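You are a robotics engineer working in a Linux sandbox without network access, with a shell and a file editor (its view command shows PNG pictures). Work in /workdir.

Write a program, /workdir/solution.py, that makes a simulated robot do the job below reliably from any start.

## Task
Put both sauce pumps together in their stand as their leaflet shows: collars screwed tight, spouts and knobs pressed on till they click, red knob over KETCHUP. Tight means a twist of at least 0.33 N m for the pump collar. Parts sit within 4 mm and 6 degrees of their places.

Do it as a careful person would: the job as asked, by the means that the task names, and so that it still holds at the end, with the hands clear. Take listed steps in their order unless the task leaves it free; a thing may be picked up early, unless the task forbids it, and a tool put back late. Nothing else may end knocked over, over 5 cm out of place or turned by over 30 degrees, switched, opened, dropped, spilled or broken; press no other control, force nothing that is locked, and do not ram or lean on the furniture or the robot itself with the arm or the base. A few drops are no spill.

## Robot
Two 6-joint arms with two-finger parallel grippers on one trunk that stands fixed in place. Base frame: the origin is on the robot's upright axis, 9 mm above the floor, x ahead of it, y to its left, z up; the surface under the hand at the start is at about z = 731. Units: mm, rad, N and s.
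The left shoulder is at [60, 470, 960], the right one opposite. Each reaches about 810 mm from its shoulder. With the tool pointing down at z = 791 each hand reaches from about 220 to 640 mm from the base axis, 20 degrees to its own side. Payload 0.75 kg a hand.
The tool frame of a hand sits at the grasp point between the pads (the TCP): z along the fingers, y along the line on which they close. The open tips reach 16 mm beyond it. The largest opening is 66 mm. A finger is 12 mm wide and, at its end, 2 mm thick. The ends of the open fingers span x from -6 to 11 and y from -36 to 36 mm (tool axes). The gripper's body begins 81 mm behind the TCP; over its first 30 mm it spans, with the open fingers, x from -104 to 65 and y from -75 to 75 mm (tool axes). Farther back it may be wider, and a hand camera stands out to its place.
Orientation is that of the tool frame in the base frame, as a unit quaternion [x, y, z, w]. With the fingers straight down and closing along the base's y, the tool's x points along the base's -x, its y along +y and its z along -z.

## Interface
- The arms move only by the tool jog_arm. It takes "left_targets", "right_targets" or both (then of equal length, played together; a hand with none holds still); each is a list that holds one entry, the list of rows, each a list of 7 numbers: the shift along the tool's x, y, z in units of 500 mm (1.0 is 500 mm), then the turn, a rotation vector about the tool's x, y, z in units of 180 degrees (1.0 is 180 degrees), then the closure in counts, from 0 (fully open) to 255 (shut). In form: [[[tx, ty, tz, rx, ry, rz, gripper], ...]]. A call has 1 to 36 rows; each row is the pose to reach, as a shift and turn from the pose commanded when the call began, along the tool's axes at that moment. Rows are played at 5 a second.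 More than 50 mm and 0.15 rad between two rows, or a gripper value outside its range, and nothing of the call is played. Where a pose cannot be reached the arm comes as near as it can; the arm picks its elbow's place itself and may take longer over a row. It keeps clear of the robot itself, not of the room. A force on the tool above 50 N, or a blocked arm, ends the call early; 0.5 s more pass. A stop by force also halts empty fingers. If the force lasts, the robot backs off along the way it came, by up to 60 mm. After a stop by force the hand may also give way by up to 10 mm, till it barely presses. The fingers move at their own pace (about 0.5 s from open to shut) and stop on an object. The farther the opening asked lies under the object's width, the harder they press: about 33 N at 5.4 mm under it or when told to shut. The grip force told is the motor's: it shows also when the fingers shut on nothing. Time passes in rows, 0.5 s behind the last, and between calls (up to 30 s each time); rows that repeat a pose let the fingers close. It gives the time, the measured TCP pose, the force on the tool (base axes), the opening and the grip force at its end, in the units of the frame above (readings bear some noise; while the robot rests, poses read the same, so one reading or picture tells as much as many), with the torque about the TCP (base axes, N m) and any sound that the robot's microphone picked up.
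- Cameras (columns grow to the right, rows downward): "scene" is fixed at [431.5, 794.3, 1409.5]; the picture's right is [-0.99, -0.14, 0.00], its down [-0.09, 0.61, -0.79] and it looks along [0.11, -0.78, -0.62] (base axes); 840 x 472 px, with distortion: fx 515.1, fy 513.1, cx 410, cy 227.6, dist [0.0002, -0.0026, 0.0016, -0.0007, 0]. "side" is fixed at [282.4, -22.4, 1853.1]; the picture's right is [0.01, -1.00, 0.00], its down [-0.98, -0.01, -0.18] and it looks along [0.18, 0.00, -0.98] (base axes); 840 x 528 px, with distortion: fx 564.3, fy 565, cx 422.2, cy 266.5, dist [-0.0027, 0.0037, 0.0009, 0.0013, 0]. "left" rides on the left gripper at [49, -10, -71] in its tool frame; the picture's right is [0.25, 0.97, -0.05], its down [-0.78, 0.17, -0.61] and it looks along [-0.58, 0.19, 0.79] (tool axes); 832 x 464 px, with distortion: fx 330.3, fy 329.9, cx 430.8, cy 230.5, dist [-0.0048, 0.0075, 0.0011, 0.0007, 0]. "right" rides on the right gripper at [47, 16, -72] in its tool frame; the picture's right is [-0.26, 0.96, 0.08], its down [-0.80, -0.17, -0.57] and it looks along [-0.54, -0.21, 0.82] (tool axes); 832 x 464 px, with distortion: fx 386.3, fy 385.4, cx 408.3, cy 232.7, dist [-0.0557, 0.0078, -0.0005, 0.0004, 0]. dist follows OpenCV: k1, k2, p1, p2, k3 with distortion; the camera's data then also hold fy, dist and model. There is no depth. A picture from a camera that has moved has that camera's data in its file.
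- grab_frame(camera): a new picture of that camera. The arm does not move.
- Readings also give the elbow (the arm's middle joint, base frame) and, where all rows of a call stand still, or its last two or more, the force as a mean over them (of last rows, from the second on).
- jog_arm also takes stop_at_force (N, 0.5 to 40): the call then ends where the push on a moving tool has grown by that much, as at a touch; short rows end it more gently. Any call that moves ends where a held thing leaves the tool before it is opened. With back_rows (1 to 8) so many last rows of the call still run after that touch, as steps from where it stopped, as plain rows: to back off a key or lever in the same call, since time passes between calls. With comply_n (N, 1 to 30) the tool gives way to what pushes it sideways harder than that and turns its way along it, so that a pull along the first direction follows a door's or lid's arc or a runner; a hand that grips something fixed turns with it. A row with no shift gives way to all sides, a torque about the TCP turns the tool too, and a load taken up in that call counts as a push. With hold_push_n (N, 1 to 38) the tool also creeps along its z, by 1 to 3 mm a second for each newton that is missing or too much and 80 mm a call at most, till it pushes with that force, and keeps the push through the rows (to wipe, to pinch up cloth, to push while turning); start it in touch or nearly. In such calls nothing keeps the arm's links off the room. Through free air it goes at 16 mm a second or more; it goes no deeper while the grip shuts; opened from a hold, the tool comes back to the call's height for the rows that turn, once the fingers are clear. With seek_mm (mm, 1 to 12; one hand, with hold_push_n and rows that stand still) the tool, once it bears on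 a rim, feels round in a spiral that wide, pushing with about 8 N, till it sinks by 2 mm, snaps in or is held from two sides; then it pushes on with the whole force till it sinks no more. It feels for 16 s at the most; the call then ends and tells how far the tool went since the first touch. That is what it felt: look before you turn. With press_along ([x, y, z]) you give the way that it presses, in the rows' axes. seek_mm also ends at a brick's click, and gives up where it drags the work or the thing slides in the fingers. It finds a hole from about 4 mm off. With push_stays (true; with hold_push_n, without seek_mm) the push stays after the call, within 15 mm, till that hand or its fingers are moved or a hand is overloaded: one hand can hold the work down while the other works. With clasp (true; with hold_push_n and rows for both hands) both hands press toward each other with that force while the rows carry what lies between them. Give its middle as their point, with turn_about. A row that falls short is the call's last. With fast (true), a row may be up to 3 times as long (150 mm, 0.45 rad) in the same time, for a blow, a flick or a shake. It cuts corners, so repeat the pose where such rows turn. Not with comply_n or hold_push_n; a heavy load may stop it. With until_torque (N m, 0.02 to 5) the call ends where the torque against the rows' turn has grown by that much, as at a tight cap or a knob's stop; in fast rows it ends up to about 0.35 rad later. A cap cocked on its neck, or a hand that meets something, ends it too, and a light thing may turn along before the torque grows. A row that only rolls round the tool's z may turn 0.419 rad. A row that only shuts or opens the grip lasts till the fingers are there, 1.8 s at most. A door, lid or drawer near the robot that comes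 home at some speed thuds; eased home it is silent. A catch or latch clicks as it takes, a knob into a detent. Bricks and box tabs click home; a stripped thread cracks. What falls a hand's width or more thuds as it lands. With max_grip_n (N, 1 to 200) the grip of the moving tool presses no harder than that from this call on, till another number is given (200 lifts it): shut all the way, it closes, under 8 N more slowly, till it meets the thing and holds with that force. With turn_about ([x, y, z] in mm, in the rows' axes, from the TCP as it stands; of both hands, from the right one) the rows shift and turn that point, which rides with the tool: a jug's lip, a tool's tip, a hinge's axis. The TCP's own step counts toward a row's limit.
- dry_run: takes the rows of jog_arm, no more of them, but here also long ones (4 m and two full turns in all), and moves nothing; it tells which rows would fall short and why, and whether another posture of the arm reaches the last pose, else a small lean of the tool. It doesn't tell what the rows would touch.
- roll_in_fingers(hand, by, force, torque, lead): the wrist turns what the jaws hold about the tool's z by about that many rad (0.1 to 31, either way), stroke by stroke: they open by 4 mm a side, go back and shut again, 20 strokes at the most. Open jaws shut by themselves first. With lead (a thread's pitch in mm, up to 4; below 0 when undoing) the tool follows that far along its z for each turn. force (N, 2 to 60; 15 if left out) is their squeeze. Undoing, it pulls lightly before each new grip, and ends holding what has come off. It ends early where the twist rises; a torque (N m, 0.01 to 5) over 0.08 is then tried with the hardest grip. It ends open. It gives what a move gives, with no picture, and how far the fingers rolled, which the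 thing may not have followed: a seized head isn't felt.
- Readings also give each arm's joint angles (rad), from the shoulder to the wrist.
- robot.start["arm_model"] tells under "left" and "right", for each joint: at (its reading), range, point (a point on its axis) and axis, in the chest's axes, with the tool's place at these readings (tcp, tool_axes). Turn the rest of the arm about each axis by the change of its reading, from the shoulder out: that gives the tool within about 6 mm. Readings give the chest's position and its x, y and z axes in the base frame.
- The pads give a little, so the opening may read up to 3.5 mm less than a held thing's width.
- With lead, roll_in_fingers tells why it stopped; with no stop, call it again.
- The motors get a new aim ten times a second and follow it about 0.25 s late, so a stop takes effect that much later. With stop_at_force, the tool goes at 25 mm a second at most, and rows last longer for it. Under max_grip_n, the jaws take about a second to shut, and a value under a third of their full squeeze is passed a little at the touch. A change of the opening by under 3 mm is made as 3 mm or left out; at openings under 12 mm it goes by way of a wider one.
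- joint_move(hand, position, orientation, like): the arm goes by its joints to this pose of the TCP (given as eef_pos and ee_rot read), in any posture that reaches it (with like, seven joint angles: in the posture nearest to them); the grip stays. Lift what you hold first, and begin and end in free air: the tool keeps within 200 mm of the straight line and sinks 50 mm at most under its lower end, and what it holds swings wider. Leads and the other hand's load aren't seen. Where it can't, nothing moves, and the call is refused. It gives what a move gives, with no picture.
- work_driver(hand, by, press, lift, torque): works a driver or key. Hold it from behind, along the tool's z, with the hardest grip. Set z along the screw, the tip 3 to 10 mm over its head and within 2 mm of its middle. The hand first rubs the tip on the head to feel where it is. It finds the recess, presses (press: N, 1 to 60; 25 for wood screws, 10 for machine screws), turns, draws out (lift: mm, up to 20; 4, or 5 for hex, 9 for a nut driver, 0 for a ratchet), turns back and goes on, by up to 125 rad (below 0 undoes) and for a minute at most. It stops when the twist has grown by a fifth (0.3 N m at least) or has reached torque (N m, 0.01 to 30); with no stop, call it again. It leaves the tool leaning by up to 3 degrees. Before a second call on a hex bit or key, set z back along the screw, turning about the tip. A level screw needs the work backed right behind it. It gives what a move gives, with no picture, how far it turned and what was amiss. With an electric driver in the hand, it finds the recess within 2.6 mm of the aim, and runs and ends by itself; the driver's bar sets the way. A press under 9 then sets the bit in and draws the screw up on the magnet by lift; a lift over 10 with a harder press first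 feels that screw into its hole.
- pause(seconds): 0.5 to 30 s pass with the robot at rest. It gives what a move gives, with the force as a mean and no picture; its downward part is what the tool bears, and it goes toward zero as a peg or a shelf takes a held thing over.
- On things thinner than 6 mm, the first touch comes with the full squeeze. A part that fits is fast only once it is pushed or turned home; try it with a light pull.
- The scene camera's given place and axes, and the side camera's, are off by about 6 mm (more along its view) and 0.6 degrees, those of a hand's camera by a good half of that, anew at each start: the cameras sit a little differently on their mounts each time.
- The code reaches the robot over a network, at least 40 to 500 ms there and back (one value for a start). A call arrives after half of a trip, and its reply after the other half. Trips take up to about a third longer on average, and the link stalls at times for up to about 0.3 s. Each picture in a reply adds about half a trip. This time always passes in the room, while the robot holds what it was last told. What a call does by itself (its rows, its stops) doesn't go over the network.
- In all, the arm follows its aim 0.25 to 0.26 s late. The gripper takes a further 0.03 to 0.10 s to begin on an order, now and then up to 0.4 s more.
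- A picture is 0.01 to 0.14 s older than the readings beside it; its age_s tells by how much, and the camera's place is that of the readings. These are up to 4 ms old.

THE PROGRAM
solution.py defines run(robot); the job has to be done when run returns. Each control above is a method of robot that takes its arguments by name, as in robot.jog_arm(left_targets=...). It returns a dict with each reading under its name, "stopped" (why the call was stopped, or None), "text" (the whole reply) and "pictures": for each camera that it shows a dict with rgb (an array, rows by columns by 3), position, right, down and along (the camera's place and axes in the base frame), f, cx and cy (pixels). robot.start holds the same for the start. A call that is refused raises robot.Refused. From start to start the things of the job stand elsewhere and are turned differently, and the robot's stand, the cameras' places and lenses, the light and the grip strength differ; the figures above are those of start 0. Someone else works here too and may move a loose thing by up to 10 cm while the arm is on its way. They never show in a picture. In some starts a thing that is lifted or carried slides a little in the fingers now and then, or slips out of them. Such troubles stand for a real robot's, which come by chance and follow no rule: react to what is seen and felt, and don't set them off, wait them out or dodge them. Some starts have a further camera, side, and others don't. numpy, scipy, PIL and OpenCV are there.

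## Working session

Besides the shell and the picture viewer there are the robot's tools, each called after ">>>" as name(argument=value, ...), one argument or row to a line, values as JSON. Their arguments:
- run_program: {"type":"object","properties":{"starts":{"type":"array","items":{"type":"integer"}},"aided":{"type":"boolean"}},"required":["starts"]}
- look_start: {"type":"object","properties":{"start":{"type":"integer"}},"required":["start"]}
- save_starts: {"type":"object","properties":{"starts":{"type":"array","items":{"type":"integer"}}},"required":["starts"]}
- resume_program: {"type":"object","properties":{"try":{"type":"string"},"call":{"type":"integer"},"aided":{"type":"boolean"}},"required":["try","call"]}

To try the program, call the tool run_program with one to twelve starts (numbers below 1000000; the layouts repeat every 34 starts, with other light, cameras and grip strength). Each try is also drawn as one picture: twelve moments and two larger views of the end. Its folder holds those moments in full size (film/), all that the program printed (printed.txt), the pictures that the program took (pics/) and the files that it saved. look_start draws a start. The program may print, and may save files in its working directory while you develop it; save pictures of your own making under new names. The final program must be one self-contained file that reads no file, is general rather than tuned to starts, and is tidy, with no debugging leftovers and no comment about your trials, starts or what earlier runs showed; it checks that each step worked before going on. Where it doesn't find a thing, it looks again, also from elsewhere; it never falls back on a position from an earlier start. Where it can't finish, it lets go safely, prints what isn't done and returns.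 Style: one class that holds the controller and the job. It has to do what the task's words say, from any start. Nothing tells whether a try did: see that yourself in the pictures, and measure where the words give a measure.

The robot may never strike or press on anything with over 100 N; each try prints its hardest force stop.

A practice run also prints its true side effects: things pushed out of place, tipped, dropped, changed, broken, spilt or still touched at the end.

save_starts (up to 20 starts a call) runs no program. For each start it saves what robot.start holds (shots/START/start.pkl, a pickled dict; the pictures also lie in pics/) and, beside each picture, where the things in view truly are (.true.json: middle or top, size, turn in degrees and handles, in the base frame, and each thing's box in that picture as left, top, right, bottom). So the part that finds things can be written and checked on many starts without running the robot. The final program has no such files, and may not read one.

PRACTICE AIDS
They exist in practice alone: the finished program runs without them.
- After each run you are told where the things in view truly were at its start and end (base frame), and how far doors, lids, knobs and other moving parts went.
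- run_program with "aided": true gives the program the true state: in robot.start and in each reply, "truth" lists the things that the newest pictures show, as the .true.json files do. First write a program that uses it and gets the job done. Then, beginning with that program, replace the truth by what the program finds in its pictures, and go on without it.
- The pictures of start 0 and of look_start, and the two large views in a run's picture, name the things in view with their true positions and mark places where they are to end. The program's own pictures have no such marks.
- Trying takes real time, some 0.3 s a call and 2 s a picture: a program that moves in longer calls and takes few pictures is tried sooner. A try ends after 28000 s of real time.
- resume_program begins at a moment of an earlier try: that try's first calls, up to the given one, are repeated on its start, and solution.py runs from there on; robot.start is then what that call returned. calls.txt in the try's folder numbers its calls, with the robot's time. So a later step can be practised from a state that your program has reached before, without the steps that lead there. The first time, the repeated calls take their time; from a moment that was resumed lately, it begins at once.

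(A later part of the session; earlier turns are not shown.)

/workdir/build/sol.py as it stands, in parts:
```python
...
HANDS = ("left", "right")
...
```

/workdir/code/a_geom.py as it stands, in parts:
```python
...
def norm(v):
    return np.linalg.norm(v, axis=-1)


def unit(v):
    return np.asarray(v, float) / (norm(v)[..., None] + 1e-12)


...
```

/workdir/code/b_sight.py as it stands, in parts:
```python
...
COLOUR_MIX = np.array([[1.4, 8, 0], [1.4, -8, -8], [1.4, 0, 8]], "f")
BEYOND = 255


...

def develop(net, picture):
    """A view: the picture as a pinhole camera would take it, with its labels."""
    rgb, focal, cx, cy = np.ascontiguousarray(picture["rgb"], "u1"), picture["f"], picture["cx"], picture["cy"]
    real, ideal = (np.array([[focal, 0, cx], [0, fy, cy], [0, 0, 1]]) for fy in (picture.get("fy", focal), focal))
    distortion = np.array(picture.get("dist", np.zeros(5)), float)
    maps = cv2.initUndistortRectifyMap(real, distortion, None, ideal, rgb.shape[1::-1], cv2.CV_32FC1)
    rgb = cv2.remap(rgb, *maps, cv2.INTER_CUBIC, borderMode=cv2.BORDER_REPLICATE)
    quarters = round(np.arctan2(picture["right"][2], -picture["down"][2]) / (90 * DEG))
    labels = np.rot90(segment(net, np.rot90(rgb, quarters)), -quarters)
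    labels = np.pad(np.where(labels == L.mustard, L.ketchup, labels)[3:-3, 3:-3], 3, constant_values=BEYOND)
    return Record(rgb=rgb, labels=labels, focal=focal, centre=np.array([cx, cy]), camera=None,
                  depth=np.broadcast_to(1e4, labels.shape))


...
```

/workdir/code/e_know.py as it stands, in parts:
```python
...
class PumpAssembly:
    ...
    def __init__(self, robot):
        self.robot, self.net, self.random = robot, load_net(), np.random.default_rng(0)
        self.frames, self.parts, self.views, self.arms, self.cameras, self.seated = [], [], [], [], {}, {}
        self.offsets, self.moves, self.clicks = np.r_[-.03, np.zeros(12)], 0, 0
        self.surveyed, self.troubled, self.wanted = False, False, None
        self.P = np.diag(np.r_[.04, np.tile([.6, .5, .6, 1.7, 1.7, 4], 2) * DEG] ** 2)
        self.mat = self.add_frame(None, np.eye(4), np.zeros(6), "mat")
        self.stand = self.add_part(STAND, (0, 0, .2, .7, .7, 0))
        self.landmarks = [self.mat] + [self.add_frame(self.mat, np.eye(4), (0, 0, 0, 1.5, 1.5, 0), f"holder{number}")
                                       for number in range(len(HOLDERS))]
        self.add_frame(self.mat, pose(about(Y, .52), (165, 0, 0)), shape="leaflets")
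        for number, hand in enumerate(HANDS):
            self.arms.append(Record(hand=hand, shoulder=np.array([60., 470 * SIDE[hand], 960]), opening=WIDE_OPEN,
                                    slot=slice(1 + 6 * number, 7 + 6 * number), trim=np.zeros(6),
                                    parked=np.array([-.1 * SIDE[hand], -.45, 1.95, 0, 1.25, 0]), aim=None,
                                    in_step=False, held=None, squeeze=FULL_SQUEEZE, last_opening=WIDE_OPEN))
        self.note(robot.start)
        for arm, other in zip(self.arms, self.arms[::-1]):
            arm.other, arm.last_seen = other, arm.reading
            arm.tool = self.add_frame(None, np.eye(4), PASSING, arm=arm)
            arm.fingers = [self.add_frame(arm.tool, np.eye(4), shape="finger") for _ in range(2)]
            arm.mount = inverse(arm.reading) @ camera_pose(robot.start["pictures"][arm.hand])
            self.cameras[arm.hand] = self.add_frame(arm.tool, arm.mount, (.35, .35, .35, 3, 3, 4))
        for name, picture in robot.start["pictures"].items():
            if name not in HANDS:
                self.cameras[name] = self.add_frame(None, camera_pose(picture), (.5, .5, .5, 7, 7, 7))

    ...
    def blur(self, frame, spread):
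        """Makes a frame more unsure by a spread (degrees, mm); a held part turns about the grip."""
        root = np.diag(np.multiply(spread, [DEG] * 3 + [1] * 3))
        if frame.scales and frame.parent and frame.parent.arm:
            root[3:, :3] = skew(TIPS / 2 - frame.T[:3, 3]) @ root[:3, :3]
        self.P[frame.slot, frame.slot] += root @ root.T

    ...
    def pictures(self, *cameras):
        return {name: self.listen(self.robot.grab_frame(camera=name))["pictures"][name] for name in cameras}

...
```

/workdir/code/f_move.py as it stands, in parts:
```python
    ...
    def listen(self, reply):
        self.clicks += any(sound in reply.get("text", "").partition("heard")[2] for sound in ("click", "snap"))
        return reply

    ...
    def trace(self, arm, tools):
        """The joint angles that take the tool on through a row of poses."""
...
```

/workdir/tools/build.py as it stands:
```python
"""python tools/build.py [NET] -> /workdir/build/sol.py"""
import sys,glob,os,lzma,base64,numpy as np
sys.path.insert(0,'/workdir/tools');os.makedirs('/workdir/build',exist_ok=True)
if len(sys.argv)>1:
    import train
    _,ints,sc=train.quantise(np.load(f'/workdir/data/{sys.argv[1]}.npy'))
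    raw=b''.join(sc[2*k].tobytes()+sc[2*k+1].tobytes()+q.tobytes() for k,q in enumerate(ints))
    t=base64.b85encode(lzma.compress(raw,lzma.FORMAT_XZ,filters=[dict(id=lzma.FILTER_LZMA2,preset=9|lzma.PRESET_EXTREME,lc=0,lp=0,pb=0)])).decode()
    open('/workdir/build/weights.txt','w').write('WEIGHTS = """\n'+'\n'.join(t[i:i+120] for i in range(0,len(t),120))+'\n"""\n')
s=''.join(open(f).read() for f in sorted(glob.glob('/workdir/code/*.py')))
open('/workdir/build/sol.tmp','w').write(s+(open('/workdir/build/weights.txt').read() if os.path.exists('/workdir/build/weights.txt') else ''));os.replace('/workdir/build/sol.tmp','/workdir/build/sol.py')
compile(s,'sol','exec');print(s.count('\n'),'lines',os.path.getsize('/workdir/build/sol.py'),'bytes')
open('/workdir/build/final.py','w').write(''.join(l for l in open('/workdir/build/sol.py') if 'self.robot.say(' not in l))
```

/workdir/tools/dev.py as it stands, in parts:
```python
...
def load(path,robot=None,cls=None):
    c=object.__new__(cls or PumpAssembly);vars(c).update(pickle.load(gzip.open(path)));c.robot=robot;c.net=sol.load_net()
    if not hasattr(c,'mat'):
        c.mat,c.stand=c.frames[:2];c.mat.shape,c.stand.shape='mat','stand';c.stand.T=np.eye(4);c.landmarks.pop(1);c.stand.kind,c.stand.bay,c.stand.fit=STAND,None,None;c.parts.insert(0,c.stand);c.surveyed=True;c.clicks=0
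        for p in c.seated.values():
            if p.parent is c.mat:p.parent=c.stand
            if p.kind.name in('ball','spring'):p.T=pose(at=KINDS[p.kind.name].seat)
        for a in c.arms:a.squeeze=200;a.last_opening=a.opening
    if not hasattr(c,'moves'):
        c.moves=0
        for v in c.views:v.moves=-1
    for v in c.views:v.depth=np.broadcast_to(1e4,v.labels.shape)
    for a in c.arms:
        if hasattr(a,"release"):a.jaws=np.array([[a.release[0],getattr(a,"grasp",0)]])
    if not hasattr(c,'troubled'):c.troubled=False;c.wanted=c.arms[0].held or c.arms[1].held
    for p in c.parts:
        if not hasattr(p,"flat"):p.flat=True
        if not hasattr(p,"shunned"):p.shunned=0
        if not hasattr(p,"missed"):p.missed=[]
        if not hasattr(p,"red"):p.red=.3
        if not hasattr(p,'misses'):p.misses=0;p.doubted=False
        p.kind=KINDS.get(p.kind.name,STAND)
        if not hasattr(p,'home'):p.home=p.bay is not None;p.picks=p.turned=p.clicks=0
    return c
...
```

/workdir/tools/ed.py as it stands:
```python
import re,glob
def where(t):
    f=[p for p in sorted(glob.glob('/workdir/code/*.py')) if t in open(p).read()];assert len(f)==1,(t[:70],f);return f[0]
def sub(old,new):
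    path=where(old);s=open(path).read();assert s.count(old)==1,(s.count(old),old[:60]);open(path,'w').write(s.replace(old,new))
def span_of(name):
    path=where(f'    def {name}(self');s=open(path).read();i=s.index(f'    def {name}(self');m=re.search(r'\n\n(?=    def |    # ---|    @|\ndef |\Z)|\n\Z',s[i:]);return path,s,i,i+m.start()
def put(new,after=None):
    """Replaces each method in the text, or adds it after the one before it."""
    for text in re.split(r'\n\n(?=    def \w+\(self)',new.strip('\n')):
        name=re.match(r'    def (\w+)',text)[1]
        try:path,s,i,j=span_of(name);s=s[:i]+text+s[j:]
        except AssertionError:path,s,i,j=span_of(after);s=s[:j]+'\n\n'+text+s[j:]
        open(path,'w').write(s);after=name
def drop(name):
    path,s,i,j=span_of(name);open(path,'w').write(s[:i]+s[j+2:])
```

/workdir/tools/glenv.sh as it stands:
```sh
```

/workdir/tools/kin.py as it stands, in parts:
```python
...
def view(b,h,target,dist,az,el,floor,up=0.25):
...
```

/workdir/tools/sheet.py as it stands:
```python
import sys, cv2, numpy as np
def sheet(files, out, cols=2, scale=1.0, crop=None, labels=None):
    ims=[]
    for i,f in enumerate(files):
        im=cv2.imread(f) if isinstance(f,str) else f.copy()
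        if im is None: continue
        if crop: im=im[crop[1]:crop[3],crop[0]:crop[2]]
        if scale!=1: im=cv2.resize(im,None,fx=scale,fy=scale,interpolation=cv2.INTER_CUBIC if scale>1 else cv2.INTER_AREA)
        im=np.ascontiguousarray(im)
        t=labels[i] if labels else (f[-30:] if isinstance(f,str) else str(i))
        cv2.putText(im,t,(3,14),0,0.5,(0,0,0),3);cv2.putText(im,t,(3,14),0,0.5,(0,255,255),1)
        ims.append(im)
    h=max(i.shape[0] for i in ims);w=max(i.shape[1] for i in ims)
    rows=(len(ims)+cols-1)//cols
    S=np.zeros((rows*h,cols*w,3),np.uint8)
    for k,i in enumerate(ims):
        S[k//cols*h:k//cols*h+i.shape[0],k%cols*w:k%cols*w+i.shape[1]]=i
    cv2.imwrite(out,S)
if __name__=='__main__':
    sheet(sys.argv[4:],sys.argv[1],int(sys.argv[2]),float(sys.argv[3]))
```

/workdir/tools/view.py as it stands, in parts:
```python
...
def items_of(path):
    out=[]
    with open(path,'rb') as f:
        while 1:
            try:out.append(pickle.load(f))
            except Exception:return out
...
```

```bash
cd /workdir && . tools/env.sh; python - <<'E'
from ed import *
sub('''def develop(net, picture):''','''def white_balance(rgb):
    """The matrix that takes a camera's colour cast out, judged by the greys that fill most of a wide view."""
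    colours = rgb[::4, ::4].reshape(-1, 3).astype(float)
    red, green, blue = colours.T
    grey = np.median(np.r_[[ROOM_GREY], colours[(colours.min(1) > 50) & (colours.max(1) < 250) & (green ** 2 < 1.5 * red * blue)]], 0)
    return np.diag(ROOM_GREY / grey * np.sqrt(grey.sum() / ROOM_GREY.sum()))


def develop(net, picture):''')
sub('BEYOND = 255\n','ROOM_GREY = np.array([174, 171, 164])\nBEYOND = 255\n')
sub('''        return {name: self.listen(self.robot.grab_frame(camera=name))["pictures"][name] for name in cameras}''',
'''        taken = {name: self.listen(self.robot.grab_frame(camera=name))["pictures"][name] for name in cameras}
        return {name: dict(picture, rgb=cv2.transform(picture["rgb"], self.balances[name])) for name, picture in taken.items()}''')
sub('''        for name, picture in robot.start["pictures"].items():
            if name not in HANDS:''','''        for name, picture in robot.start["pictures"].items():
            self.balances[name] = white_balance(picture["rgb"])
            if name not in HANDS:''')
sub('''self.surveyed, self.troubled, self.wanted = False, False, None''','''self.balances, self.surveyed, self.troubled, self.wanted = {}, False, False, None''')
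E
python tools/build.py; sed -i "s/^    if not hasattr(c,'troubled')/    if not hasattr(c,'balances'):c.balances={n:np.eye(3) for n in c.cameras}\n&/" tools/dev.py
python - <<'E'
from dev import *
R=pickle.load(open('/tmp/casts.pkl','rb'));D=[];B=[]
for d,cam,c,b,_ in R:
    g=np.log(np.diag(white_balance(cv2.imread(sorted(glob.glob(f'{d}/pics/00?_{cam}.png'))[0])[...,::-1])));D.append(c+g-g.mean());B.append(g.mean())
D=100*np.array(D);print(D.mean(0),D.std(0),D.min(0),D.max(0),min(B),max(B))
s=pickle.load(open('shots/4/start.pkl','rb'));x=s['pictures']['left']['rgb'];print(type(x),x.dtype,x.flags.c_contiguous)
E
grep -n "put_in\|xx \|!!" runs/030_start215/trace.txt | sed -E 's/ +/ /g' | cut -d: -f2- | cut -c1-140 | tail -32
```

```text
2216 lines 681659 bytes
[ 0.7  1.  -1.6] [3.6 1.3 3.6] [-12.6  -5.9 -10.9] [ 9.7  6.2 15.4] -0.1391257321792856 0.20021500660614922
<class 'numpy.ndarray'> uint8 True
 22 33.8 put_in pan 0
 47 98.7 put_in grate 0
 81 151.2 put_in jar 1
 109 195.9 put_in jar -1
 136 239.9 put_in lid 1
 185 322.8 put_in lid -1
 231 408.1 put_in barrel 1
 257 450.6 put_in barrel -1
 286 496.7 put_in ball 1
 306 533.3 !! None heard: thud
 309 535.3 put_in ball -1
 331 573.3 !! None heard: thud
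 334 575.2 put_in spring 1
 361 625.1 put_in spring -1
 387 672.5 put_in plunger 1
 418 722.1 put_in plunger -1
 455 779.3 put_in collar 1
 547 1012.5 put_in collar -1
 559 1037.1 xx hop Refused('it found no way there; nothing moved')
 728 1562.1 !! stopped in row 19 (right hand): the held thing left the tool; the commanded pose is now the measured one
 728 1562.1 xx screw RuntimeError('the right arm was stopped in row 19 (right hand): the held thing left the tool; the commanded pose is now
 806 1832.5 xx check_seat RuntimeError('the collar is not in its place')
 806 1832.5 xx screw RuntimeError('the collar is not in its place')
 822 1863.2 xx glide RuntimeError('the right arm does not reach that far')
 822 1863.2 xx close_in RuntimeError('the right arm does not reach that far')
 822 1863.2 xx insert RuntimeError('the right arm does not reach that far')
 822 1863.2 xx carry RuntimeError('the collar sits badly in the hand')
 822 1863.2 xx insert RuntimeError('the collar sits badly in the hand')
 919 2175.8 xx check_seat RuntimeError('the collar is not in its place')
 919 2175.8 xx screw RuntimeError('the collar is not in its place')
1005 2385.1 !! stopped in row 1 (left hand): the held thing left the tool; the commanded pose is now the measured one
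1005 2385.1 xx screw RuntimeError('the left arm was stopped in row 1 (left hand): the held thing left the tool; the commanded pose is now th
```

```bash
cd /workdir && . tools/env.sh; python - <<'E'
from dev import *
from sheet import sheet
R=pickle.load(open('/tmp/casts.pkl','rb'));D=[];ims=[]
for d,cam,c,b,_ in R:
    im=cv2.imread(sorted(glob.glob(f'{d}/pics/00?_{cam}.png'))[0]);g=np.log(np.diag(white_balance(im[...,::-1])));D.append(c+g-g.mean())
D=100*np.array(D);o=np.argsort(-norm(D-D.mean(0)))[:8]
for cam in('left','right','scene','side'):print(cam,D[[r[1]==cam for r in R]].std(0))
sheet([cv2.resize(cv2.imread(sorted(glob.glob(f'{R[i][0]}/pics/00?_{R[i][1]}.png'))[0]),(320,190)) for i in o],'v/a.png',4,1,labels=[str(D[i].round()) for i in o])
E
tr_ 030_215 547 810 190 | grep "collar \|wrench\|screw\|pose_in\|widest" | head -70
```

```text
left [1.1 0.5 1.4]
right [0.8 0.4 1.1]
scene [4.3 1.9 4.4]
side [3.7 1.6 3.4]
547 pose_in collar [0.2 1.1 -0. 1.1 0.2 -0.6] 0.8421052631578947
547 put_in collar -1
547 pose_in collar [-0. -0. 0. -186.2 -263.7 -106.9] None
591 pose_in collar [-0.1 0.3 -0. -0.3 0.1 10.2] 0.8865979381443299
591 screw collar#35
591 widest_swing collar#35
598 collar 0.26 [-0.2 0. 13.4] [-0.2 -2.5 0. ] 0.4523809523809524 stand [0.2 -0.2] 0.0
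601 collar 0.51 [-0.5 -0.7 14.3] [-0.5 -3.5 0. ] 0.9012345679012346 stand [0.2 -0.3] 0.2
604 collar 0.77 [-0.4 -0.7 13.8] [0.1 -4. 0. ] 0.8674698795180723 stand [0.4 -0.3] 0.3
607 collar 1.02 [-0.4 -0.5 12.6] [-0.1 -2.5 0. ] 0.9285714285714286 stand [0.2 -0.5] 0.3
610 collar 1.28 [-0.4 -0.6 11.8] [-0.3 -2. 0. ] 0.9285714285714286 stand [0.1 -0.4] 0.2
613 collar 1.53 [-0.4 -1.1 11.9] [0.6 -4.1 0. ] 0.4875 stand [0.3 -0.6] 0.3
616 collar 1.79 [-0.3 -0.8 11.3] [0.9 -2.4 0. ] 0.922077922077922 stand [0.5 -0.5] 0.2
619 collar 2.04 [-0.6 -0.7 9.8] [-0.6 -1.9 0. ] 0.987012987012987 stand [0.6 -0.3] -0.1
622 collar 2.3 [-0.6 -0.8 9.4] [-0.8 -2. 0. ] 0.9487179487179487 stand [0.4 -0.1] -0.3
625 collar 2.56 [-0.7 -1.1 9.5] [-0.9 -3.9 0. ] 0.9113924050632911 stand [0.4 -0.2] -0.3
628 collar 2.81 [-0.4 -0.5 8. ] [-0.3 -3.8 0. ] 0.92 stand [0.6 -0.2] -0.5
631 collar 3.07 [-0.6 -0.7 7.5] [-1.4 -4.3 0. ] 0.8701298701298701 stand [0.2 -0.1] -0.5
634 collar 3.32 [-0.5 -0.9 7. ] [-0.3 -4.2 0. ] 0.7894736842105263 stand [0.6 0.4] -0.5
637 collar 3.58 [-0.5 -0.5 5.6] [-1. -3.9 0. ] 0.7875 stand [0.3 0.2] -0.4
640 collar 3.83 [-0.9 -0.4 5.4] [-3.6 -3.5 0. ] 0.7380952380952381 stand [-0.2 0.4] -0.9
643 collar 4.09 [-1.6 0.2 5.1] [-8.3 -1.2 0. ] 0.7419354838709677 stand [-1.1 1.2] -1.7
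646 collar 4.34 [-0.8 0.1 5.7] [-3.5 -1.5 0. ] 0.8227848101265823 stand [0.3 0.6] -0.9
649 collar 4.6 [-0.7 -1.1 5.8] [-1. -3.6 0. ] 0.7662337662337663 stand [0.6 0.5] -0.1
652 collar 4.86 [-0.7 -1.1 5.8] [-0.8 -2.9 0. ] 0.06741573033707865 stand [0.1 1.4] 0.7
655 collar 5.11 [-0.7 -1.1 5.8] [-0.8 -2.9 0. ] 0.06818181818181818 stand [0.1 1.3] 0.7
658 pose_in collar [0.4 -0. 0. -1.1 -1.5 5.5] 0.8533333333333334
658 screw collar#35
658 widest_swing collar#35
664 collar 0.28 [-1.6 -1.2 4.9] [-1.1 1. 0. ] 0.8227848101265823 stand [1.2 1.1] -1.4
667 collar 0.56 [-1.3 -1.4 5.5] [1.3 1.2 0. ] 0.7848101265822784 stand [1.5 0.8] -1.0
670 collar 0.83 [-1.3 -1.8 5.3] [1.2 -0.9 0. ] 0.782051282051282 stand [1.9 0.4] -1.7
673 collar 1.11 [-1.9 -1.8 5.1] [-2.4 -0.7 0. ] 0.3977272727272727 stand [1.5 0.7] -2.5
676 collar 1.39 [-0.8 -1.1 5.6] [1.2 -4. 0. ] 0.7333333333333333 stand [1.9 -0.5] -2.1
679 collar 1.67 [-1.5 -0.9 4.4] [-0.9 0.1 0. ] 0.7619047619047619 stand [1.7 0.6] -1.9
682 collar 1.94 [-1.5 -1.3 5.2] [-1. -1.9 0. ] 0.7261904761904762 stand [1.6 0.1] -2.0
685 collar 2.22 [-1.1 -0.2 4.9] [-1.1 -0.8 0. ] 0.8048780487804879 stand [1.4 0.2] -2.1
688 collar 2.5 [-1.3 -0.6 4.8] [-0.9 0.7 0. ] 0.7922077922077922 stand [1. 2.3] -0.9
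691 collar 2.78 [-0.5 -0.5 5.4] [1.8 -2.9 0. ] 0.6052631578947368 stand [0.2 1.7] -0.3
694 collar 3.06 [-0.5 -0.5 5.4] [1.8 -2.9 0. ] 0.012048192771084338 stand [0.2 1.7] -0.4
697 collar 3.33 [-0.5 -0.5 5.4] [-0. -5.7 0. ] 0.0 stand [-0.4 1.1] -0.8
700 collar 3.61 [-0.5 -0.5 5.4] [-2.1 -5. 0. ] 0.13978494623655913 stand [-1.1 1.7] -1.0
703 collar 3.89 [-0.4 0.4 4.7] [-1.2 -0.6 0. ] 0.7058823529411765 stand [-0.2 2.3] -0.9
706 collar 4.17 [-0.2 -0.5 4.7] [1.2 -2.5 0. ] 0.8266666666666667 stand [0.1 2. ] -0.5
709 collar 4.44 [0.3 0.2 4.6] [1.3 -4.4 0. ] 0.8024691358024691 stand [-0.4 1.8] -0.5
712 collar 4.72 [0.4 0.9 3.1] [1.7 -1.8 0. ] 0.4470588235294118 stand [-0.2 2. ] -0.5
715 collar 5.0 [0.5 0.8 4.2] [2.1 -2.2 0. ] 0.7051282051282052 stand [-0.4 1.8] -0.4
718 pose_in collar [-4.1 1.6 0. 1.3 3.2 3.5] 0.7916666666666666
718 screw collar#35
718 widest_swing collar#35
726 collar 0.28 [0.5 1.2 3.6] [-8.2 -0.8 0. ] 0.24242424242424243 stand [-2.8 2.1] -1.9
728 xx screw RuntimeError('the R arm was stopped in row 19 (right hand): the held thing L the tool; the commanded pose is now the measured one')
731 screw collar#35
731 widest_swing collar#35
737 collar 0.3 [0.5 1.2 3.6] [1. -0.3 0. ] 0.02564102564102564 stand [1. 2.7] -2.5
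740 collar 0.6 [0.5 1.2 3.6] [0.7 1.7 0. ] 0.04597701149425287 stand [1. 3.6] -2.4
743 collar 0.9 [0.7 0.9 3.8] [3.5 -0.3 0. ] 0.7432432432432432 stand [2. 3.4] -1.9
746 collar 1.2 [-0.1 -0.8 3.3] [2. -2.5 0. ] 0.717948717948718 stand [2. 3.] -1.9
749 collar 1.5 [-0.1 -0.8 3.3] [2.4 -2.3 0. ] 0.18823529411764706 stand [2.3 3.4] -1.7
752 collar 1.8 [-0.3 -0.4 3.2] [-0.3 0.2 0. ] 0.7916666666666666 stand [2. 3.1] -2.0
755 collar 2.1 [-0.9 -2. 3.1] [-0.3 -3.7 0. ] 0.7792207792207793 stand [0.8 0.6] -1.1
758 collar 2.4 [-1.1 -1.4 3.5] [-6.6 1.2 0. ] 0.7945205479452054 stand [0.3 4. ] -3.7
761 collar 2.7 [-1.1 -1.4 3.5] [-7.1 1.2 0. ] 0.013157894736842105 stand [-0.5 4.2] -4.0
764 collar 3.0 [-1.1 -1.4 3.5] [-5.8 1.8 0. ] 0.1935483870967742 stand [0.4 4.5] -4.1
767 collar 3.3 [-0.6 -1.6 2.9] [-1.9 -4.7 0. ] 0.5316455696202531 stand [0.9 3. ] -2.8
779 collar 3.6 [-0.9 -0.7 2.1] [-4.7 -1. 0. ] 0.6067415730337079 stand [0.9 3.5] -3.3
782 collar 3.78 [-0.8 -0.3 3.1] [-3.2 1.7 0. ] 0.8 stand [1.3 2.6] -1.9
785 collar 3.97 [-0.2 -0.4 3.5] [-1.3 -3.1 0. ] 0.75 stand [0. 0.5] -0.7
788 collar 4.15 [-0.2 -0.4 3.5] [2.4 -1.8 0. ] 0.08333333333333333 stand [2.2 1.2] 0.9
791 collar 4.33 [-0.2 -0.4 3.5] [0.2 -2.9 0. ] 0.06818181818181818 stand [2.2 0.7] 0.5
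```

View /workdir/v/a.png

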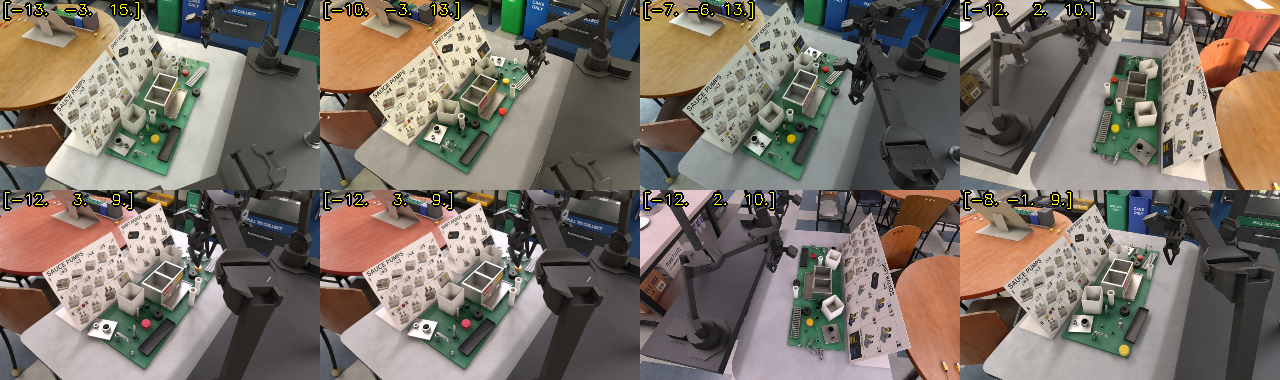

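```bash
cd /workdir && . tools/env.sh; python - <<'E'
from ed import *
sub('''    colours = rgb[::4, ::4].reshape(-1, 3).astype(float)
    red, green, blue = colours.T
    grey = np.median(np.r_[[ROOM_GREY], colours[(colours.min(1) > 50) & (colours.max(1) < 250) & (green ** 2 < 1.5 * red * blue)]], 0)
''','''    colours = cv2.blur(rgb, (5, 5))[::16, ::16].reshape(-1, 3)
    colours = np.r_[[ROOM_GREY], colours[(colours.min(1) > 60) & (colours.max(1) < 250)]]
    alike = unit(colours) @ unit(colours).T > np.cos(.04)
    grey = np.median(colours[alike[alike.sum(1).argmax()]], 0)
''')
sub("judged by the greys that fill most of a wide view","judged by the commonest hue of a wide view: that of the grey table")
sub("[174, 171, 164]","[174., 171, 164]")
E
python tools/build.py; python - <<'E'
from dev import *
R=pickle.load(open('/tmp/casts.pkl','rb'));D=[]
for d,cam,c,b,_ in R:
    im=cv2.imread(sorted(glob.glob(f'{d}/pics/00?_{cam}.png'))[0]);g=np.log(np.diag(white_balance(np.ascontiguousarray(im[...,::-1]))));D.append(np.r_[c+g-g.mean(),g.mean()])
D=100*np.array(D)
for cam in('left','right','scene','side'):E=D[[r[1]==cam for r in R]];print(cam,E.mean(0),E.std(0),E.min(0),E.max(0))
E
cat tools/truth.py; ts_ 030_215 575 604 190; python tools/truth.py 030_215 lid,jar 575 612
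```

```text
2217 lines 681726 bytes
left [ 2.7  0.9 -3.6 -1.1] [0.7 0.4 0.9 5.5] [  0.5  -0.5  -6.1 -12.9] [ 4.7  1.8 -0.5 11.6]
right [ 2.7  0.9 -3.6 -1.9] [0.7 0.3 0.9 5.4] [ -0.2  -0.5  -6.8 -14.8] [ 5.3  1.9  0.6 12.9]
scene [ 2.   0.4 -2.4  5.6] [0.8 0.4 1.1 4.2] [ 0.6 -0.6 -5.  -7.5] [ 3.9  1.5 -0.6 16.2]
side [ 2.1  0.4 -2.5  4.8] [0.9 0.6 1.4 4.4] [-0.4 -1.2 -4.9 -3.6] [ 3.6  1.6  1.  14.7]
"""python tools/truth.py RUN name[,name] [from to]: changes of the true poses"""
import sys,view,numpy as np
d=view.folder(sys.argv[1]);names=sys.argv[2].split(',');a,b=map(int,(sys.argv[3:]+[0,9999][len(sys.argv[3:]):]));last={}
for n,name,k,r in view.items_of(d+'/calls.pkl'):
    now={}
    for t in r.get('truth') or []:
        if any(x in t['name'] for x in names):
            v=np.r_[t['centre'],t['yaw'],t['tilt']].astype(int);seen=last.get(t['name'],[]);same=[w for w in seen if np.abs(v-w)[:2].max()<2 and v[2]==w[2] and np.abs(v-w)[3:].max()<3];now.setdefault(t['name'],[]).append(same[0] if same else v)
            if not same and a<=n<=b:print(n,t['name'].split()[-1][:4]*(len(names)>1),*v[:3],f'y{v[3]} t{v[4]}',end=' | ')
    for x,v in now.items():last[x]=(v+last.get(x,[]))[:2]
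print()
576 look R L stand 0.84 col35:0.89 held [580.7 -53.3 876.7] tilt 0.3 yaw 33.2
577 glide R [577.8 -55. 899.8] t40 a34 err [1.3 -0.3 1.3] F [7.7 5.1 -1.7] w 45.2
578 glide R [577.8 -55. 899.8] t40 a34 err [0.4 0.2 0.2] F [9. 7.8 -2.7] w 45.2
580 look R L stand 0.85 col35:0.93 held [581.3 -52.8 876.3] tilt 0.1 yaw 33.0
581 glide R [577.8 -54.9 889.2] t40 a34 err [0.5 -0.9 0.2] F [0.9 0.4 1.4] w 45.2
583 look R L stand 0.83 col35:0.91 held [581.6 -53.8 866. ] tilt 0.6 yaw 32.5
584 glide R [577.6 -54.9 882.3] t40 a34 err [0.8 0.6 4.2] F [-2.1 -1.3 4.3] w 45.1
585 glide R [577.6 -54.9 882.3] t40 a34 err [0.7 0.6 4.1] F [-7.9 -6.5 2.4] w 45.1
586 glide R [577.6 -54.9 882.3] t40 a34 err [1.4 1.2 1.8] F [-0.9 -0.8 4.3] w 44.5
587 glide R [577.6 -54.9 882.3] t40 a34 err [0.5 0.7 2.4] F [8.9 8. -2.7] w 44.5
588 open_to R 63.22 -> 63.6
589 glide R [565.3 -64.1 921.3] t40 a33 err [0.5 -0.8 -1.8] F [9.3 6.8 -1. ] w 63.6
589 check_seat collar#35 R left
591 look R L stand 0.85 col35:0.89
591 pose_in collar [-0.1 0.3 -0. -0.3 0.1 10.2] 0.8865979381443299
591 real 38.4
591 screw collar#35
591 widest_swing collar#35
591 park left
594 look R stand 0.91 col35:0.96
595 glide R [579.5 -53.9 882.7] t35 a39 err [-0.5 0.5 -1. ] F [-8. -7.1 0. ] w 55.6
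596 sweep 46 0 -0.09 [-10.2 -6.1 0.6] 55.6 [0.3 -1. 0.8 0.7]
597 sweep -92 12 0.15 [-7.8 -9.7 -1.7] 46.2 [0.5 -0.5 -3.2 -7.6]
598 look R stand 0.48 lid27:0.23 plu34:0.33 col35:0.45
598 collar 0.26 [-0.2 0. 13.4] [-0.2 -2.5 0. ] 0.4523809523809524 stand [0.2 -0.2] 0.0
599 sweep 92 0 -0.18 [-11.2 -7.3 -0.1] 55.3 [-0.1 -0.8 -0.4 0.4]
600 sweep -92 12 0.1 [-8.3 -10.5 2.2] 45.7 [-0.1 2. -3.1 -0.6]
601 look R stand 0.58 lid27:0.07 col35:0.90
601 collar 0.51 [-0.5 -0.7 14.3] [-0.5 -3.5 0. ] 0.9012345679012346 stand [0.2 -0.3] 0.2
602 sweep 92 0 -0.11 [-10.3 -6. 0.9] 55.8 [-0. -0. 0.2 0.4]
603 sweep -92 24 0.15 [-4.7 -7.4 1.3] 45.1 [-0. 2.5 -3.6 -0. ]
604 look R stand 0.57 lid27:0.07 col35:0.87
604 collar 0.77 [-0.4 -0.7 13.8] [0.1 -4. 0. ] 0.8674698795180723 stand [0.4 -0.3] 0.3
597 lid 566 -55 856 y-92 t4 | 600 lid 565 -55 857 y-93 t4 | 602 lid 566 -54 856 y-92 t4 | 603 lid 566 -56 857 y-92 t4 | 605 lid 566 -54 856 y-91 t4 | 612 lid 564 -54 859 y-94 t4 | 
```

```bash
cd /workdir && . tools/env.sh; python tools/view.py 030_215 594,598,601,640 zoom=575,-54,865 r=75 px=330 mode=or cols=4; tr_ 030_215 604 660 190 | grep "sweep -" | head -20; for r in runs/029_* runs/030_*; do grep -m2 -A12 " screw collar" $r/trace.txt | grep "sweep -" | sed -E 's/ +/ /g' | awk -v r=${r##*_start} '{print r,$0}' | cut -c1-100 ; done | awk '!s[$1 int($2/12)]++' | head -40
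```

```text
606 sweep -92 24 0.13 [-9.8 -10.1 0.8] 44.9 [0.4 1.6 -2.1 -0.1]
609 sweep -92 24 0.11 [-7.4 -9.5 2.2] 44.9 [-0. 1.4 -1.7 0.2]
612 sweep -92 24 0.15 [-8.3 -11.1 2.1] 44.7 [0.4 1.5 -3.7 -1.4]
615 sweep -92 24 0.15 [-8.1 -9.8 2.6] 44.5 [0.2 2.2 -2.3 1. ]
618 sweep -92 24 0.12 [-7.5 -10.3 2. ] 44.7 [0.2 0.3 -2.1 -0.5]
621 sweep -92 24 0.09 [-8.1 -10.5 0.2] 45.1 [0.1 0.5 -2.3 -2. ]
624 sweep -92 12 0.08 [-10.1 -11.6 -0.1] 45.7 [-0.3 0.6 -3.8 -6.5]
627 sweep -92 24 0.15 [-9. -10.7 0.7] 45.1 [0.1 2.2 -3.8 -2.9]
630 sweep -92 12 0.13 [-10.1 -11.6 1.4] 45.2 [-0.2 1.4 -4.4 -4.7]
633 sweep -92 12 0.06 [-9. -11.5 0.6] 45.2 [-0.4 2.5 -4.2 -3.6]
636 sweep -92 12 0.08 [-9.4 -10.8 1.4] 45.2 [-0.1 2.5 -4.4 -0.6]
639 sweep -92 12 0.27 [-10.3 -12.2 2.7] 44.9 [0.2 1.8 -3.7 -0.9]
642 sweep -92 12 0.09 [-8.1 -9.3 1.9] 43.7 [0.2 1.4 -2. -0.6]
645 sweep -92 12 0.13 [-7.2 -9.7 3. ] 45.1 [0.3 1.8 -1.8 -0.8]
648 sweep -92 24 0.16 [-8.7 -10.5 1.6] 44.7 [0. 2.7 -3.4 -0.8]
651 sweep -92 24 0.23 [-9.4 -12.4 1.7] 41.3 [-0.3 2.7 -6.6 -1.4]
654 sweep -92 24 0.33 [-10.3 -14.5 1.1] 41.0 [-0.6 5. -11.1 -5.1]
176  465 723.0 sweep -76 12 0.12 [-10.2 5.9 2. ] 47.5 [-0.1 0.3 0.3 0.2]
176  548 906.5 sweep -108 12 0.11 [-8.8 -9.8 1.8] 46.2 [ 0.3 0.9 -1.7 -1. ]
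177  475 800.5 sweep -72 12 0.1 [-9.1 4.9 3.7] 45.3 [-0. -0.3 0.2 -0.7]
177  582 1043.5 sweep -84 12 0.11 [ -8.4 -11. 2.1] 45.5 [0.5 1.2 1.2 0.8]
187  475 829.6 sweep -60 12 0.09 [ -9.8 -11.2 2.9] 44.1 [-0. 0.9 -1.3 -0. ]
187  594 1109.7 sweep -108 12 0.13 [ -9.2 -10.4 1.8] 44.5 [ 0.4 0.6 -1.6 -1.8]
191  462 726.5 sweep -68 12 0.11 [-10.3 4.2 2.9] 44.2 [-0.3 0.6 0.1 -0.1]
191  570 984.9 sweep -88 12 0.04 [5.9 6.2 6.2] 43.8 [ 0.2 -0.5 0.5 -2.3]
200  498 807.4 sweep -76 12 0.0 [-3.6 -5.4 2.2] 45.9 [ 0.3 -1.6 1.1 -1.4]
200  605 1055.2 sweep -140 12 0.08 [-13.1 7. 0.3] 47.3 [ 0.1 -0.5 -0.4 -1.2]
204  502 741.5 sweep -60 12 0.08 [-10. 6.1 2.9] 45.7 [-0. 0.4 0.2 0.8]
204  505 748.9 sweep -60 12 0.07 [-12.6 7.2 4.4] 45.9 [-0.1 -0. 0.7 -0.8]
204  596 937.5 sweep -100 12 0.13 [-8.6 -9.1 2.2] 45.7 [ 0.2 -1.7 0.4 -1.1]
206  506 862.8 sweep -84 12 0.14 [-7.5 -9.5 1.5] 46.8 [ 0.2 0.9 -1. -0.6]
206  599 1089.9 sweep -140 12 0.12 [-9.2 -7.9 1.1] 45.6 [ 0.1 0.7 -2.1 -1.3]
209  531 792.5 sweep -96 12 0.03 [ -7.7 -11.2 2.2] 46.8 [ 0.2 1.1 -1.3 -0.9]
209  627 1022.0 sweep -140 12 0.15 [-13.1 -10.6 1.5] 47.7 [ 0.1 0.2 -2.7 -1.9]
214  662 1082.4 sweep -76 12 0.11 [-6.4 -8. 2.8] 46.2 [ 0.2 0.5 -0.3 0.2]
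214  754 1309.1 sweep -76 12 0.12 [-8.4 3.1 1.7] 46.2 [-0.4 -2.2 -0.4 -4.5]
215  493 846.1 sweep -92 12 0.01 [-13.1 6.9 2.4] 45.6 [-0.2 -0. 0.4 -0.4]
215  597 1094.4 sweep -92 12 0.15 [-7.8 -9.7 -1.7] 46.2 [ 0.5 -0.5 -3.2 -7.6]
218  537 918.2 sweep -76 12 0.04 [ -6.1 -10.7 1.9] 45.0 [-0.1 -0.3 0.3 0.3]
218  627 1132.9 sweep -132 12 0.1 [-8.3 -9.2 1.7] 44.3 [-0.2 0.6 -1.4 -0.3]
220  483 798.6 sweep -68 12 0.11 [-5.7 -7.1 1.7] 45.7 [ 0.5 0.5 -0.4 -0.7]
220  598 1059.8 sweep -116 12 0.08 [-9.3 2.8 1.7] 46.8 [ 0.1 -2.1 -1.3 -0.5]
223  510 982.0 sweep -80 12 0.18 [ -6.8 -11.5 2.4] 48.3 [0.2 0.1 0.4 0.4]
223  604 1238.0 sweep -140 12 0.13 [-12.5 6. -0.2] 47.1 [-0.2 -1.6 -2.2 -3.3]
226  499 748.0 sweep -64 12 0.13 [-11.3 8. 3.9] 45.4 [ 0. -0.1 -0.3 -0.2]
226  592 961.8 sweep -96 12 0.11 [-10.2 -10.9 2.1] 45.2 [ 0.3 -0.1 -1.4 -1.3]
232  500 905.7 sweep -72 12 0.11 [-10. 4.5 2.9] 45.7 [ 0.1 -0.7 -0.9 0.6]
232  585 1112.5 sweep -84 12 0.08 [ -8.9 -10.9 1.6] 46.1 [ 0.1 0.8 -0.8 0.3]
233  448 702.3 sweep -76 12 0.02 [-0.3 0.6 2. ] 44.8 [ 0.3 0.1 0.3 -0.9]
233  537 896.7 sweep -140 12 0.12 [-12.8 6.2 0.6] 45.4 [ 0.5 -0.1 -0.4 -0.9]
```

View /workdir/v/a.png

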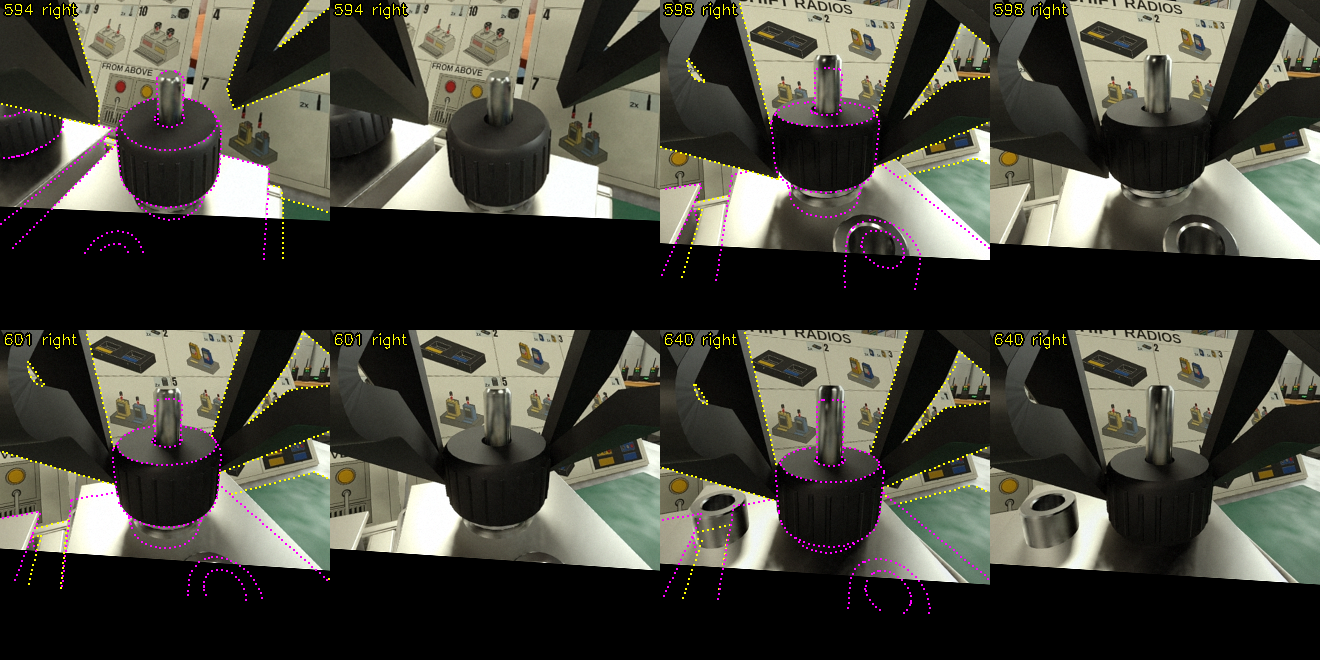

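```bash
cd /workdir && . tools/env.sh; cat > /tmp/l.py <<'E'
from dev import *
import view,re
for d in sorted(glob.glob('runs/028_*')+glob.glob('runs/029_*')+glob.glob('runs/030_*')):
    ns=[(int(l.split()[0]),float(l.split()[3])) for l in open(d+'/trace.txt') if re.match(r' *\d+ +[\d.]+ +collar \d',l)]
    if not ns:continue
    K={k['n']:k for k in view.items_of(d+'/looks.pkl')};s='';last=0
    for n,t in ns[:45]:
        k=K[n];tip=k['tools'][k['name']][0][:3,3];lid=min((f for f in k['frames'] if f[0]=='lid'),key=lambda f:norm(f[1][:3,3]-tip));s+=' '*(t<last)+('-' if lid[3] is None else str(min(int(lid[3]*10),9)));last=t
    print(d[-3:],s)
E
python /tmp/l.py
```

```text
173 7777667777667566664556 5777877878888888
182 88879878887 9879778877
193 888888898988 877787885
202 7787777867887 80847887998
176 6676777778877 88889999999
177 9788678854777776666 98998888898899999
187 8999998999999998999999 67777718899999
191 888888876667777677776 900000000000000000800 000
200 889999988899998982 68768888993
204 7887778887788878 99999998989
206 78887777899899898 88899989999
209 89888888877887786 899999988855
214 78888787888888889 85788988889786876
215 778887888999999 20000011000000000000 0000000000
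218 7778887788999992 98899899999
220 8958888888889999988 8999999889988
223 99999998899999999 88898698889
226 66676777766677776 8898999988899
232 77876777776666 8788888887997
233 98898899999999 799999999
```

```bash
cd /workdir && . tools/env.sh; tr_ 029_191 560 720 190 | grep "collar \|screw\|pose_in\|sweep -" | sed -E 's/0\.([0-9]{2})[0-9]+/.\1/g' | awk '/sweep/{printf "%s ",$0;next}{print}' | cut -c1-150 | head -44;  python tools/truth.py 029_191 lid 560 760
```

```text
564 pose_in collar [-0.1 0.8 -0. 1. -0.2 10.1] .87
564 screw collar#35
570 sweep -88 12 0.04 [5.9 6.2 6.2] 43.8 [0.2 -0.5 0.5 -2.3] 571 collar 0.24 [0.5 -0.1 9.7] [0.6 0.4 0. ] .90 stand [1. -0.3] -0.2
573 sweep -88 12 0.07 [-11.9 -11.8 0. ] 44.2 [0.3 -2. 0.5 -4.2] 574 collar 0.49 [0.5 -0.1 9.7] [0.8 0.6 0. ] .02 stand [1.1 -0. ] -0.2
576 sweep -88 12 0.14 [-9.8 -9.5 2.7] 44.3 [0.2 0.2 0.3 0.7] 577 collar 0.73 [0.5 -0.1 14.1] [0.5 -0. 0. ] .87 stand [1.3 -0.2] -0.4
579 sweep -88 24 0.06 [-2.8 -2.4 -0.2] 44.0 [0.3 -1.9 1.4 -2.7] 580 collar 0.98 [0.3 -0.2 16.4] [-0.4 1.2 0. ] .89 stand [1.2 0.1] -0.7
582 sweep -88 24 0.1 [-10.3 -9.9 2.5] 44.2 [-0.1 -1.4 0.7 -0.9] 583 collar 1.22 [0.5 0.1 15.2] [-0.1 0.7 0. ] .91 stand [1.3 0. ] -0.5
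585 sweep -88 24 0.13 [-9.4 -10.3 2. ] 44.2 [0.1 -1.4 1.1 -1.9] 586 collar 1.47 [0.5 -0.1 14.4] [0.6 0.8 0. ] .97 stand [1.3 -0.1] -0.2
588 sweep -88 24 0.13 [-11. -11.6 2.9] 44.3 [0.1 -1.5 0.3 -2.1] 589 collar 1.71 [0.5 0.2 14. ] [0.4 0.1 0. ] .96 stand [1.7 -0.1] -0.2
591 sweep -88 24 0.17 [-10.5 -10.8 1.4] 44.4 [0.1 -1.6 0.9 -2.1] 592 collar 1.96 [0.4 0.2 14.3] [-0.3 0.4 0. ] .92 stand [1.7 0. ] -0.3
594 sweep -88 24 0.13 [-9.9 -9.2 2.2] 44.5 [0.3 -1.6 2.3 -0.1] 595 collar 2.2 [0.4 0.7 12.7] [0.1 2.1 0. ] .96 stand [1.8 0. ] -0.3
597 sweep -88 24 0.11 [-10.9 -11.8 -1.6] 44.6 [0.2 -3. -1. -10.8] 598 collar 2.44 [0.4 -0.1 12. ] [-0.4 -1.3 0. ] .92 stand [2. -0.] -0.1
600 sweep -88 24 0.14 [-10.6 -10.4 0.2] 44.6 [0.4 -1.9 0.8 -3.3] 601 collar 2.69 [0.2 0.6 9.9] [-1.8 0.4 0. ] .86 stand [1.8 0.1] -0.3
603 sweep -88 24 0.13 [-10.2 -11.6 2.5] 43.7 [0.4 0.6 -1.9 -2. ] 604 collar 2.93 [0.6 0.4 9. ] [-0.6 -1.8 0. ] .95 stand [1.8 -0.1] -0.0
606 sweep -88 12 0.03 [3.2 1.1 2.1] 43.6 [0.2 1. -2.1 -1.4] 607 collar 3.18 [0.8 0.3 8.4] [-0. -2. 0.] .91 stand [1.7 -0.1] -0.0
609 sweep -88 12 0.03 [3.5 2.6 4.7] 43.7 [-0.2 2.3 -2.6 -1.6] 610 collar 3.42 [0.9 0.3 7.5] [0.5 -2.5 0. ] .92 stand [1.8 0. ] 0.2
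612 sweep -88 12 0.05 [-6.8 -5.7 -1.1] 43.6 [0.7 -2.8 0.4 -7.2] 613 collar 3.67 [0. -0. 7.3] [-3.4 -0.1 0. ] .91 stand [1.4 -0.2] -0.3
615 sweep -88 12 0.03 [-10.6 -10.3 1.1] 43.6 [-0. 1.2 -0.7 0.6] 616 collar 3.91 [0.7 0.1 7.2] [-0.7 -0.8 0. ] .86 stand [1.7 -0.5] 0.2
618 sweep -88 24 0.13 [-9.9 -10.4 2. ] 43.4 [0.4 -0.5 0.4 -0.3] 619 collar 4.16 [0.4 -0.1 6.3] [-1.5 -0. 0. ] .77 stand [1.7 -0.5] 0.2
621 sweep -88 12 0.14 [-10.9 -10.8 -0.1] 44.2 [0.7 -2.1 -1.2 -7.2] 622 collar 4.4 [0.2 -1.1 5.5] [-1.7 -1.2 0. ] .70 stand [1.9 -0.4] 0.3
624 sweep -88 12 0.07 [-5.1 -5.7 -0.5] 44.5 [0.5 -0.8 0.5 -2. ] 625 collar 4.64 [0.2 -1.1 5.5] [-0.7 -0.2 0. ] .09 stand [2. -0.1] 0.2
627 sweep -88 12 0.03 [-6.1 -6.6 0.4] 44.8 [0.2 0.3 -2.9 -5.2] 628 collar 4.89 [0.5 -1.9 5.9] [-0. -2.6 0. ] .65 stand [1.5 -0.2] 0.9
630 sweep -88 24 0.11 [-10.5 -11.5 2.2] 44.4 [0.1 1.2 -1.8 -1.3] 631 collar 5.13 [0.9 0.3 5.6] [0. -2.1 0. ] .75 stand [0.8 -0.2] 1.3
634 pose_in collar [0.3 0.4 0. 1.4 0.6 5.2] .78
634 screw collar#35
639 sweep -92 12 -0.03 [-9.7 -9.1 -0.3] 44.9 [0.3 -2.7 2.9 -5.8] 640 collar 0.26 [-0.4 0.5 4.7] [-2.2 2.1 0. ] .73 stand [4.4 2.8] 0.5
642 sweep -92 12 0.15 [-8.4 -11.1 2. ] 44.8 [-0. 5.9 -7.6 -1.4] 643 collar 0.51 [-0.4 0.5 4.7] [-1.8 2.3 0. ] .03 stand [4.8 3.1] 0.9
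645 sweep -92 24 0.15 [-9.2 -7.7 3.5] 43.3 [1.4 -7.8 10.6 0.4] 646 collar 0.77 [-0.4 0.5 4.7] [-1.3 2. 0. ] .16 stand [5.2 2.8] 1.4
648 sweep -92 24 0.37 [-3.1 -6.6 0.7] 43.0 [0.2 5. -0.5 2.9] 649 collar 1.02 [-0.3 0.7 3.3] [-2.2 1.1 0. ] .87 stand [5.4 3.1] 1.6
651 sweep -92 12 0.21 [-9.8 -9.4 -1. ] 44.8 [0.5 -4.1 2.7 -7.6] 652 collar 1.28 [-0.5 0.1 -0.2] [-0.7 2.2 0. ] .85 stand [6.1 3. ] 2.1
654 sweep -2 200 0.32 [13. 8.5 -0.6] 43.3 [0.8 -0.7 1.8 0.1] 655 sweep -2 200 0.58 [12.2 7.9 0.3] 43.1 [0.9 -1. 2.1 0. ] 656 sweep -2 200 0.78 [8.6 4.
659 pose_in knob [-0.5 -0.4 -0. -161.3 265.1 -155.7] None
712 pose_in knob [0. -0.5 0. -0.3 -0.5 0. ] .94
573  589 -64 855 y-114 t1 | 576  591 -62 855 y-119 t0 | 579  593 -57 857 y-137 t0 | 581  594 -57 856 y-138 t2 | 582  596 -56 857 y-145 t1 | 584  596 -56 856 y-145 t2 | 585  596 -56 857 y-145 t1 | 587  596 -56 856 y-145 t2 | 588  596 -56 857 y-146 t1 | 590  596 -56 856 y-146 t2 | 591  598 -55 857 y-156 t1 | 593  599 -55 856 y-156 t2 | 594  604 -52 857 y-178 t1 | 596  604 -52 856 y-178 t6 | 597  621 -67 857 y109 t4 | 599  621 -67 855 y109 t0 | 600  619 -74 855 y76 t1 | 602  617 -74 853 y79 t5 | 603  621 -78 855 y71 t2 | 609  621 -81 855 y65 t1 | 612  594 -86 855 y-23 t2 | 615  595 -85 855 y-34 t0 | 618  592 -83 855 y-43 t0 | 621  587 -69 854 y-101 t1 | 623  587 -69 852 y-100 t4 | 624  587 -68 849 y-98 t1 | 627  600 35 849 y-96 t0 | 627  605 -57 854 y-178 t1 | 630  622 -72 855 y94 t0 | 639  602 -87 855 y3 t1 | 641  604 -88 854 y3 t7 | 642  594 -80 855 y-91 t2 | 644  592 -75 854 y-87 t0 | 645  580 -46 857 y-148 t7 | 647  585 -71 852 y-95 t4 | 648  587 -69 852 y-100 t3 | 650  587 -68 849 y-99 t0 | 
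```

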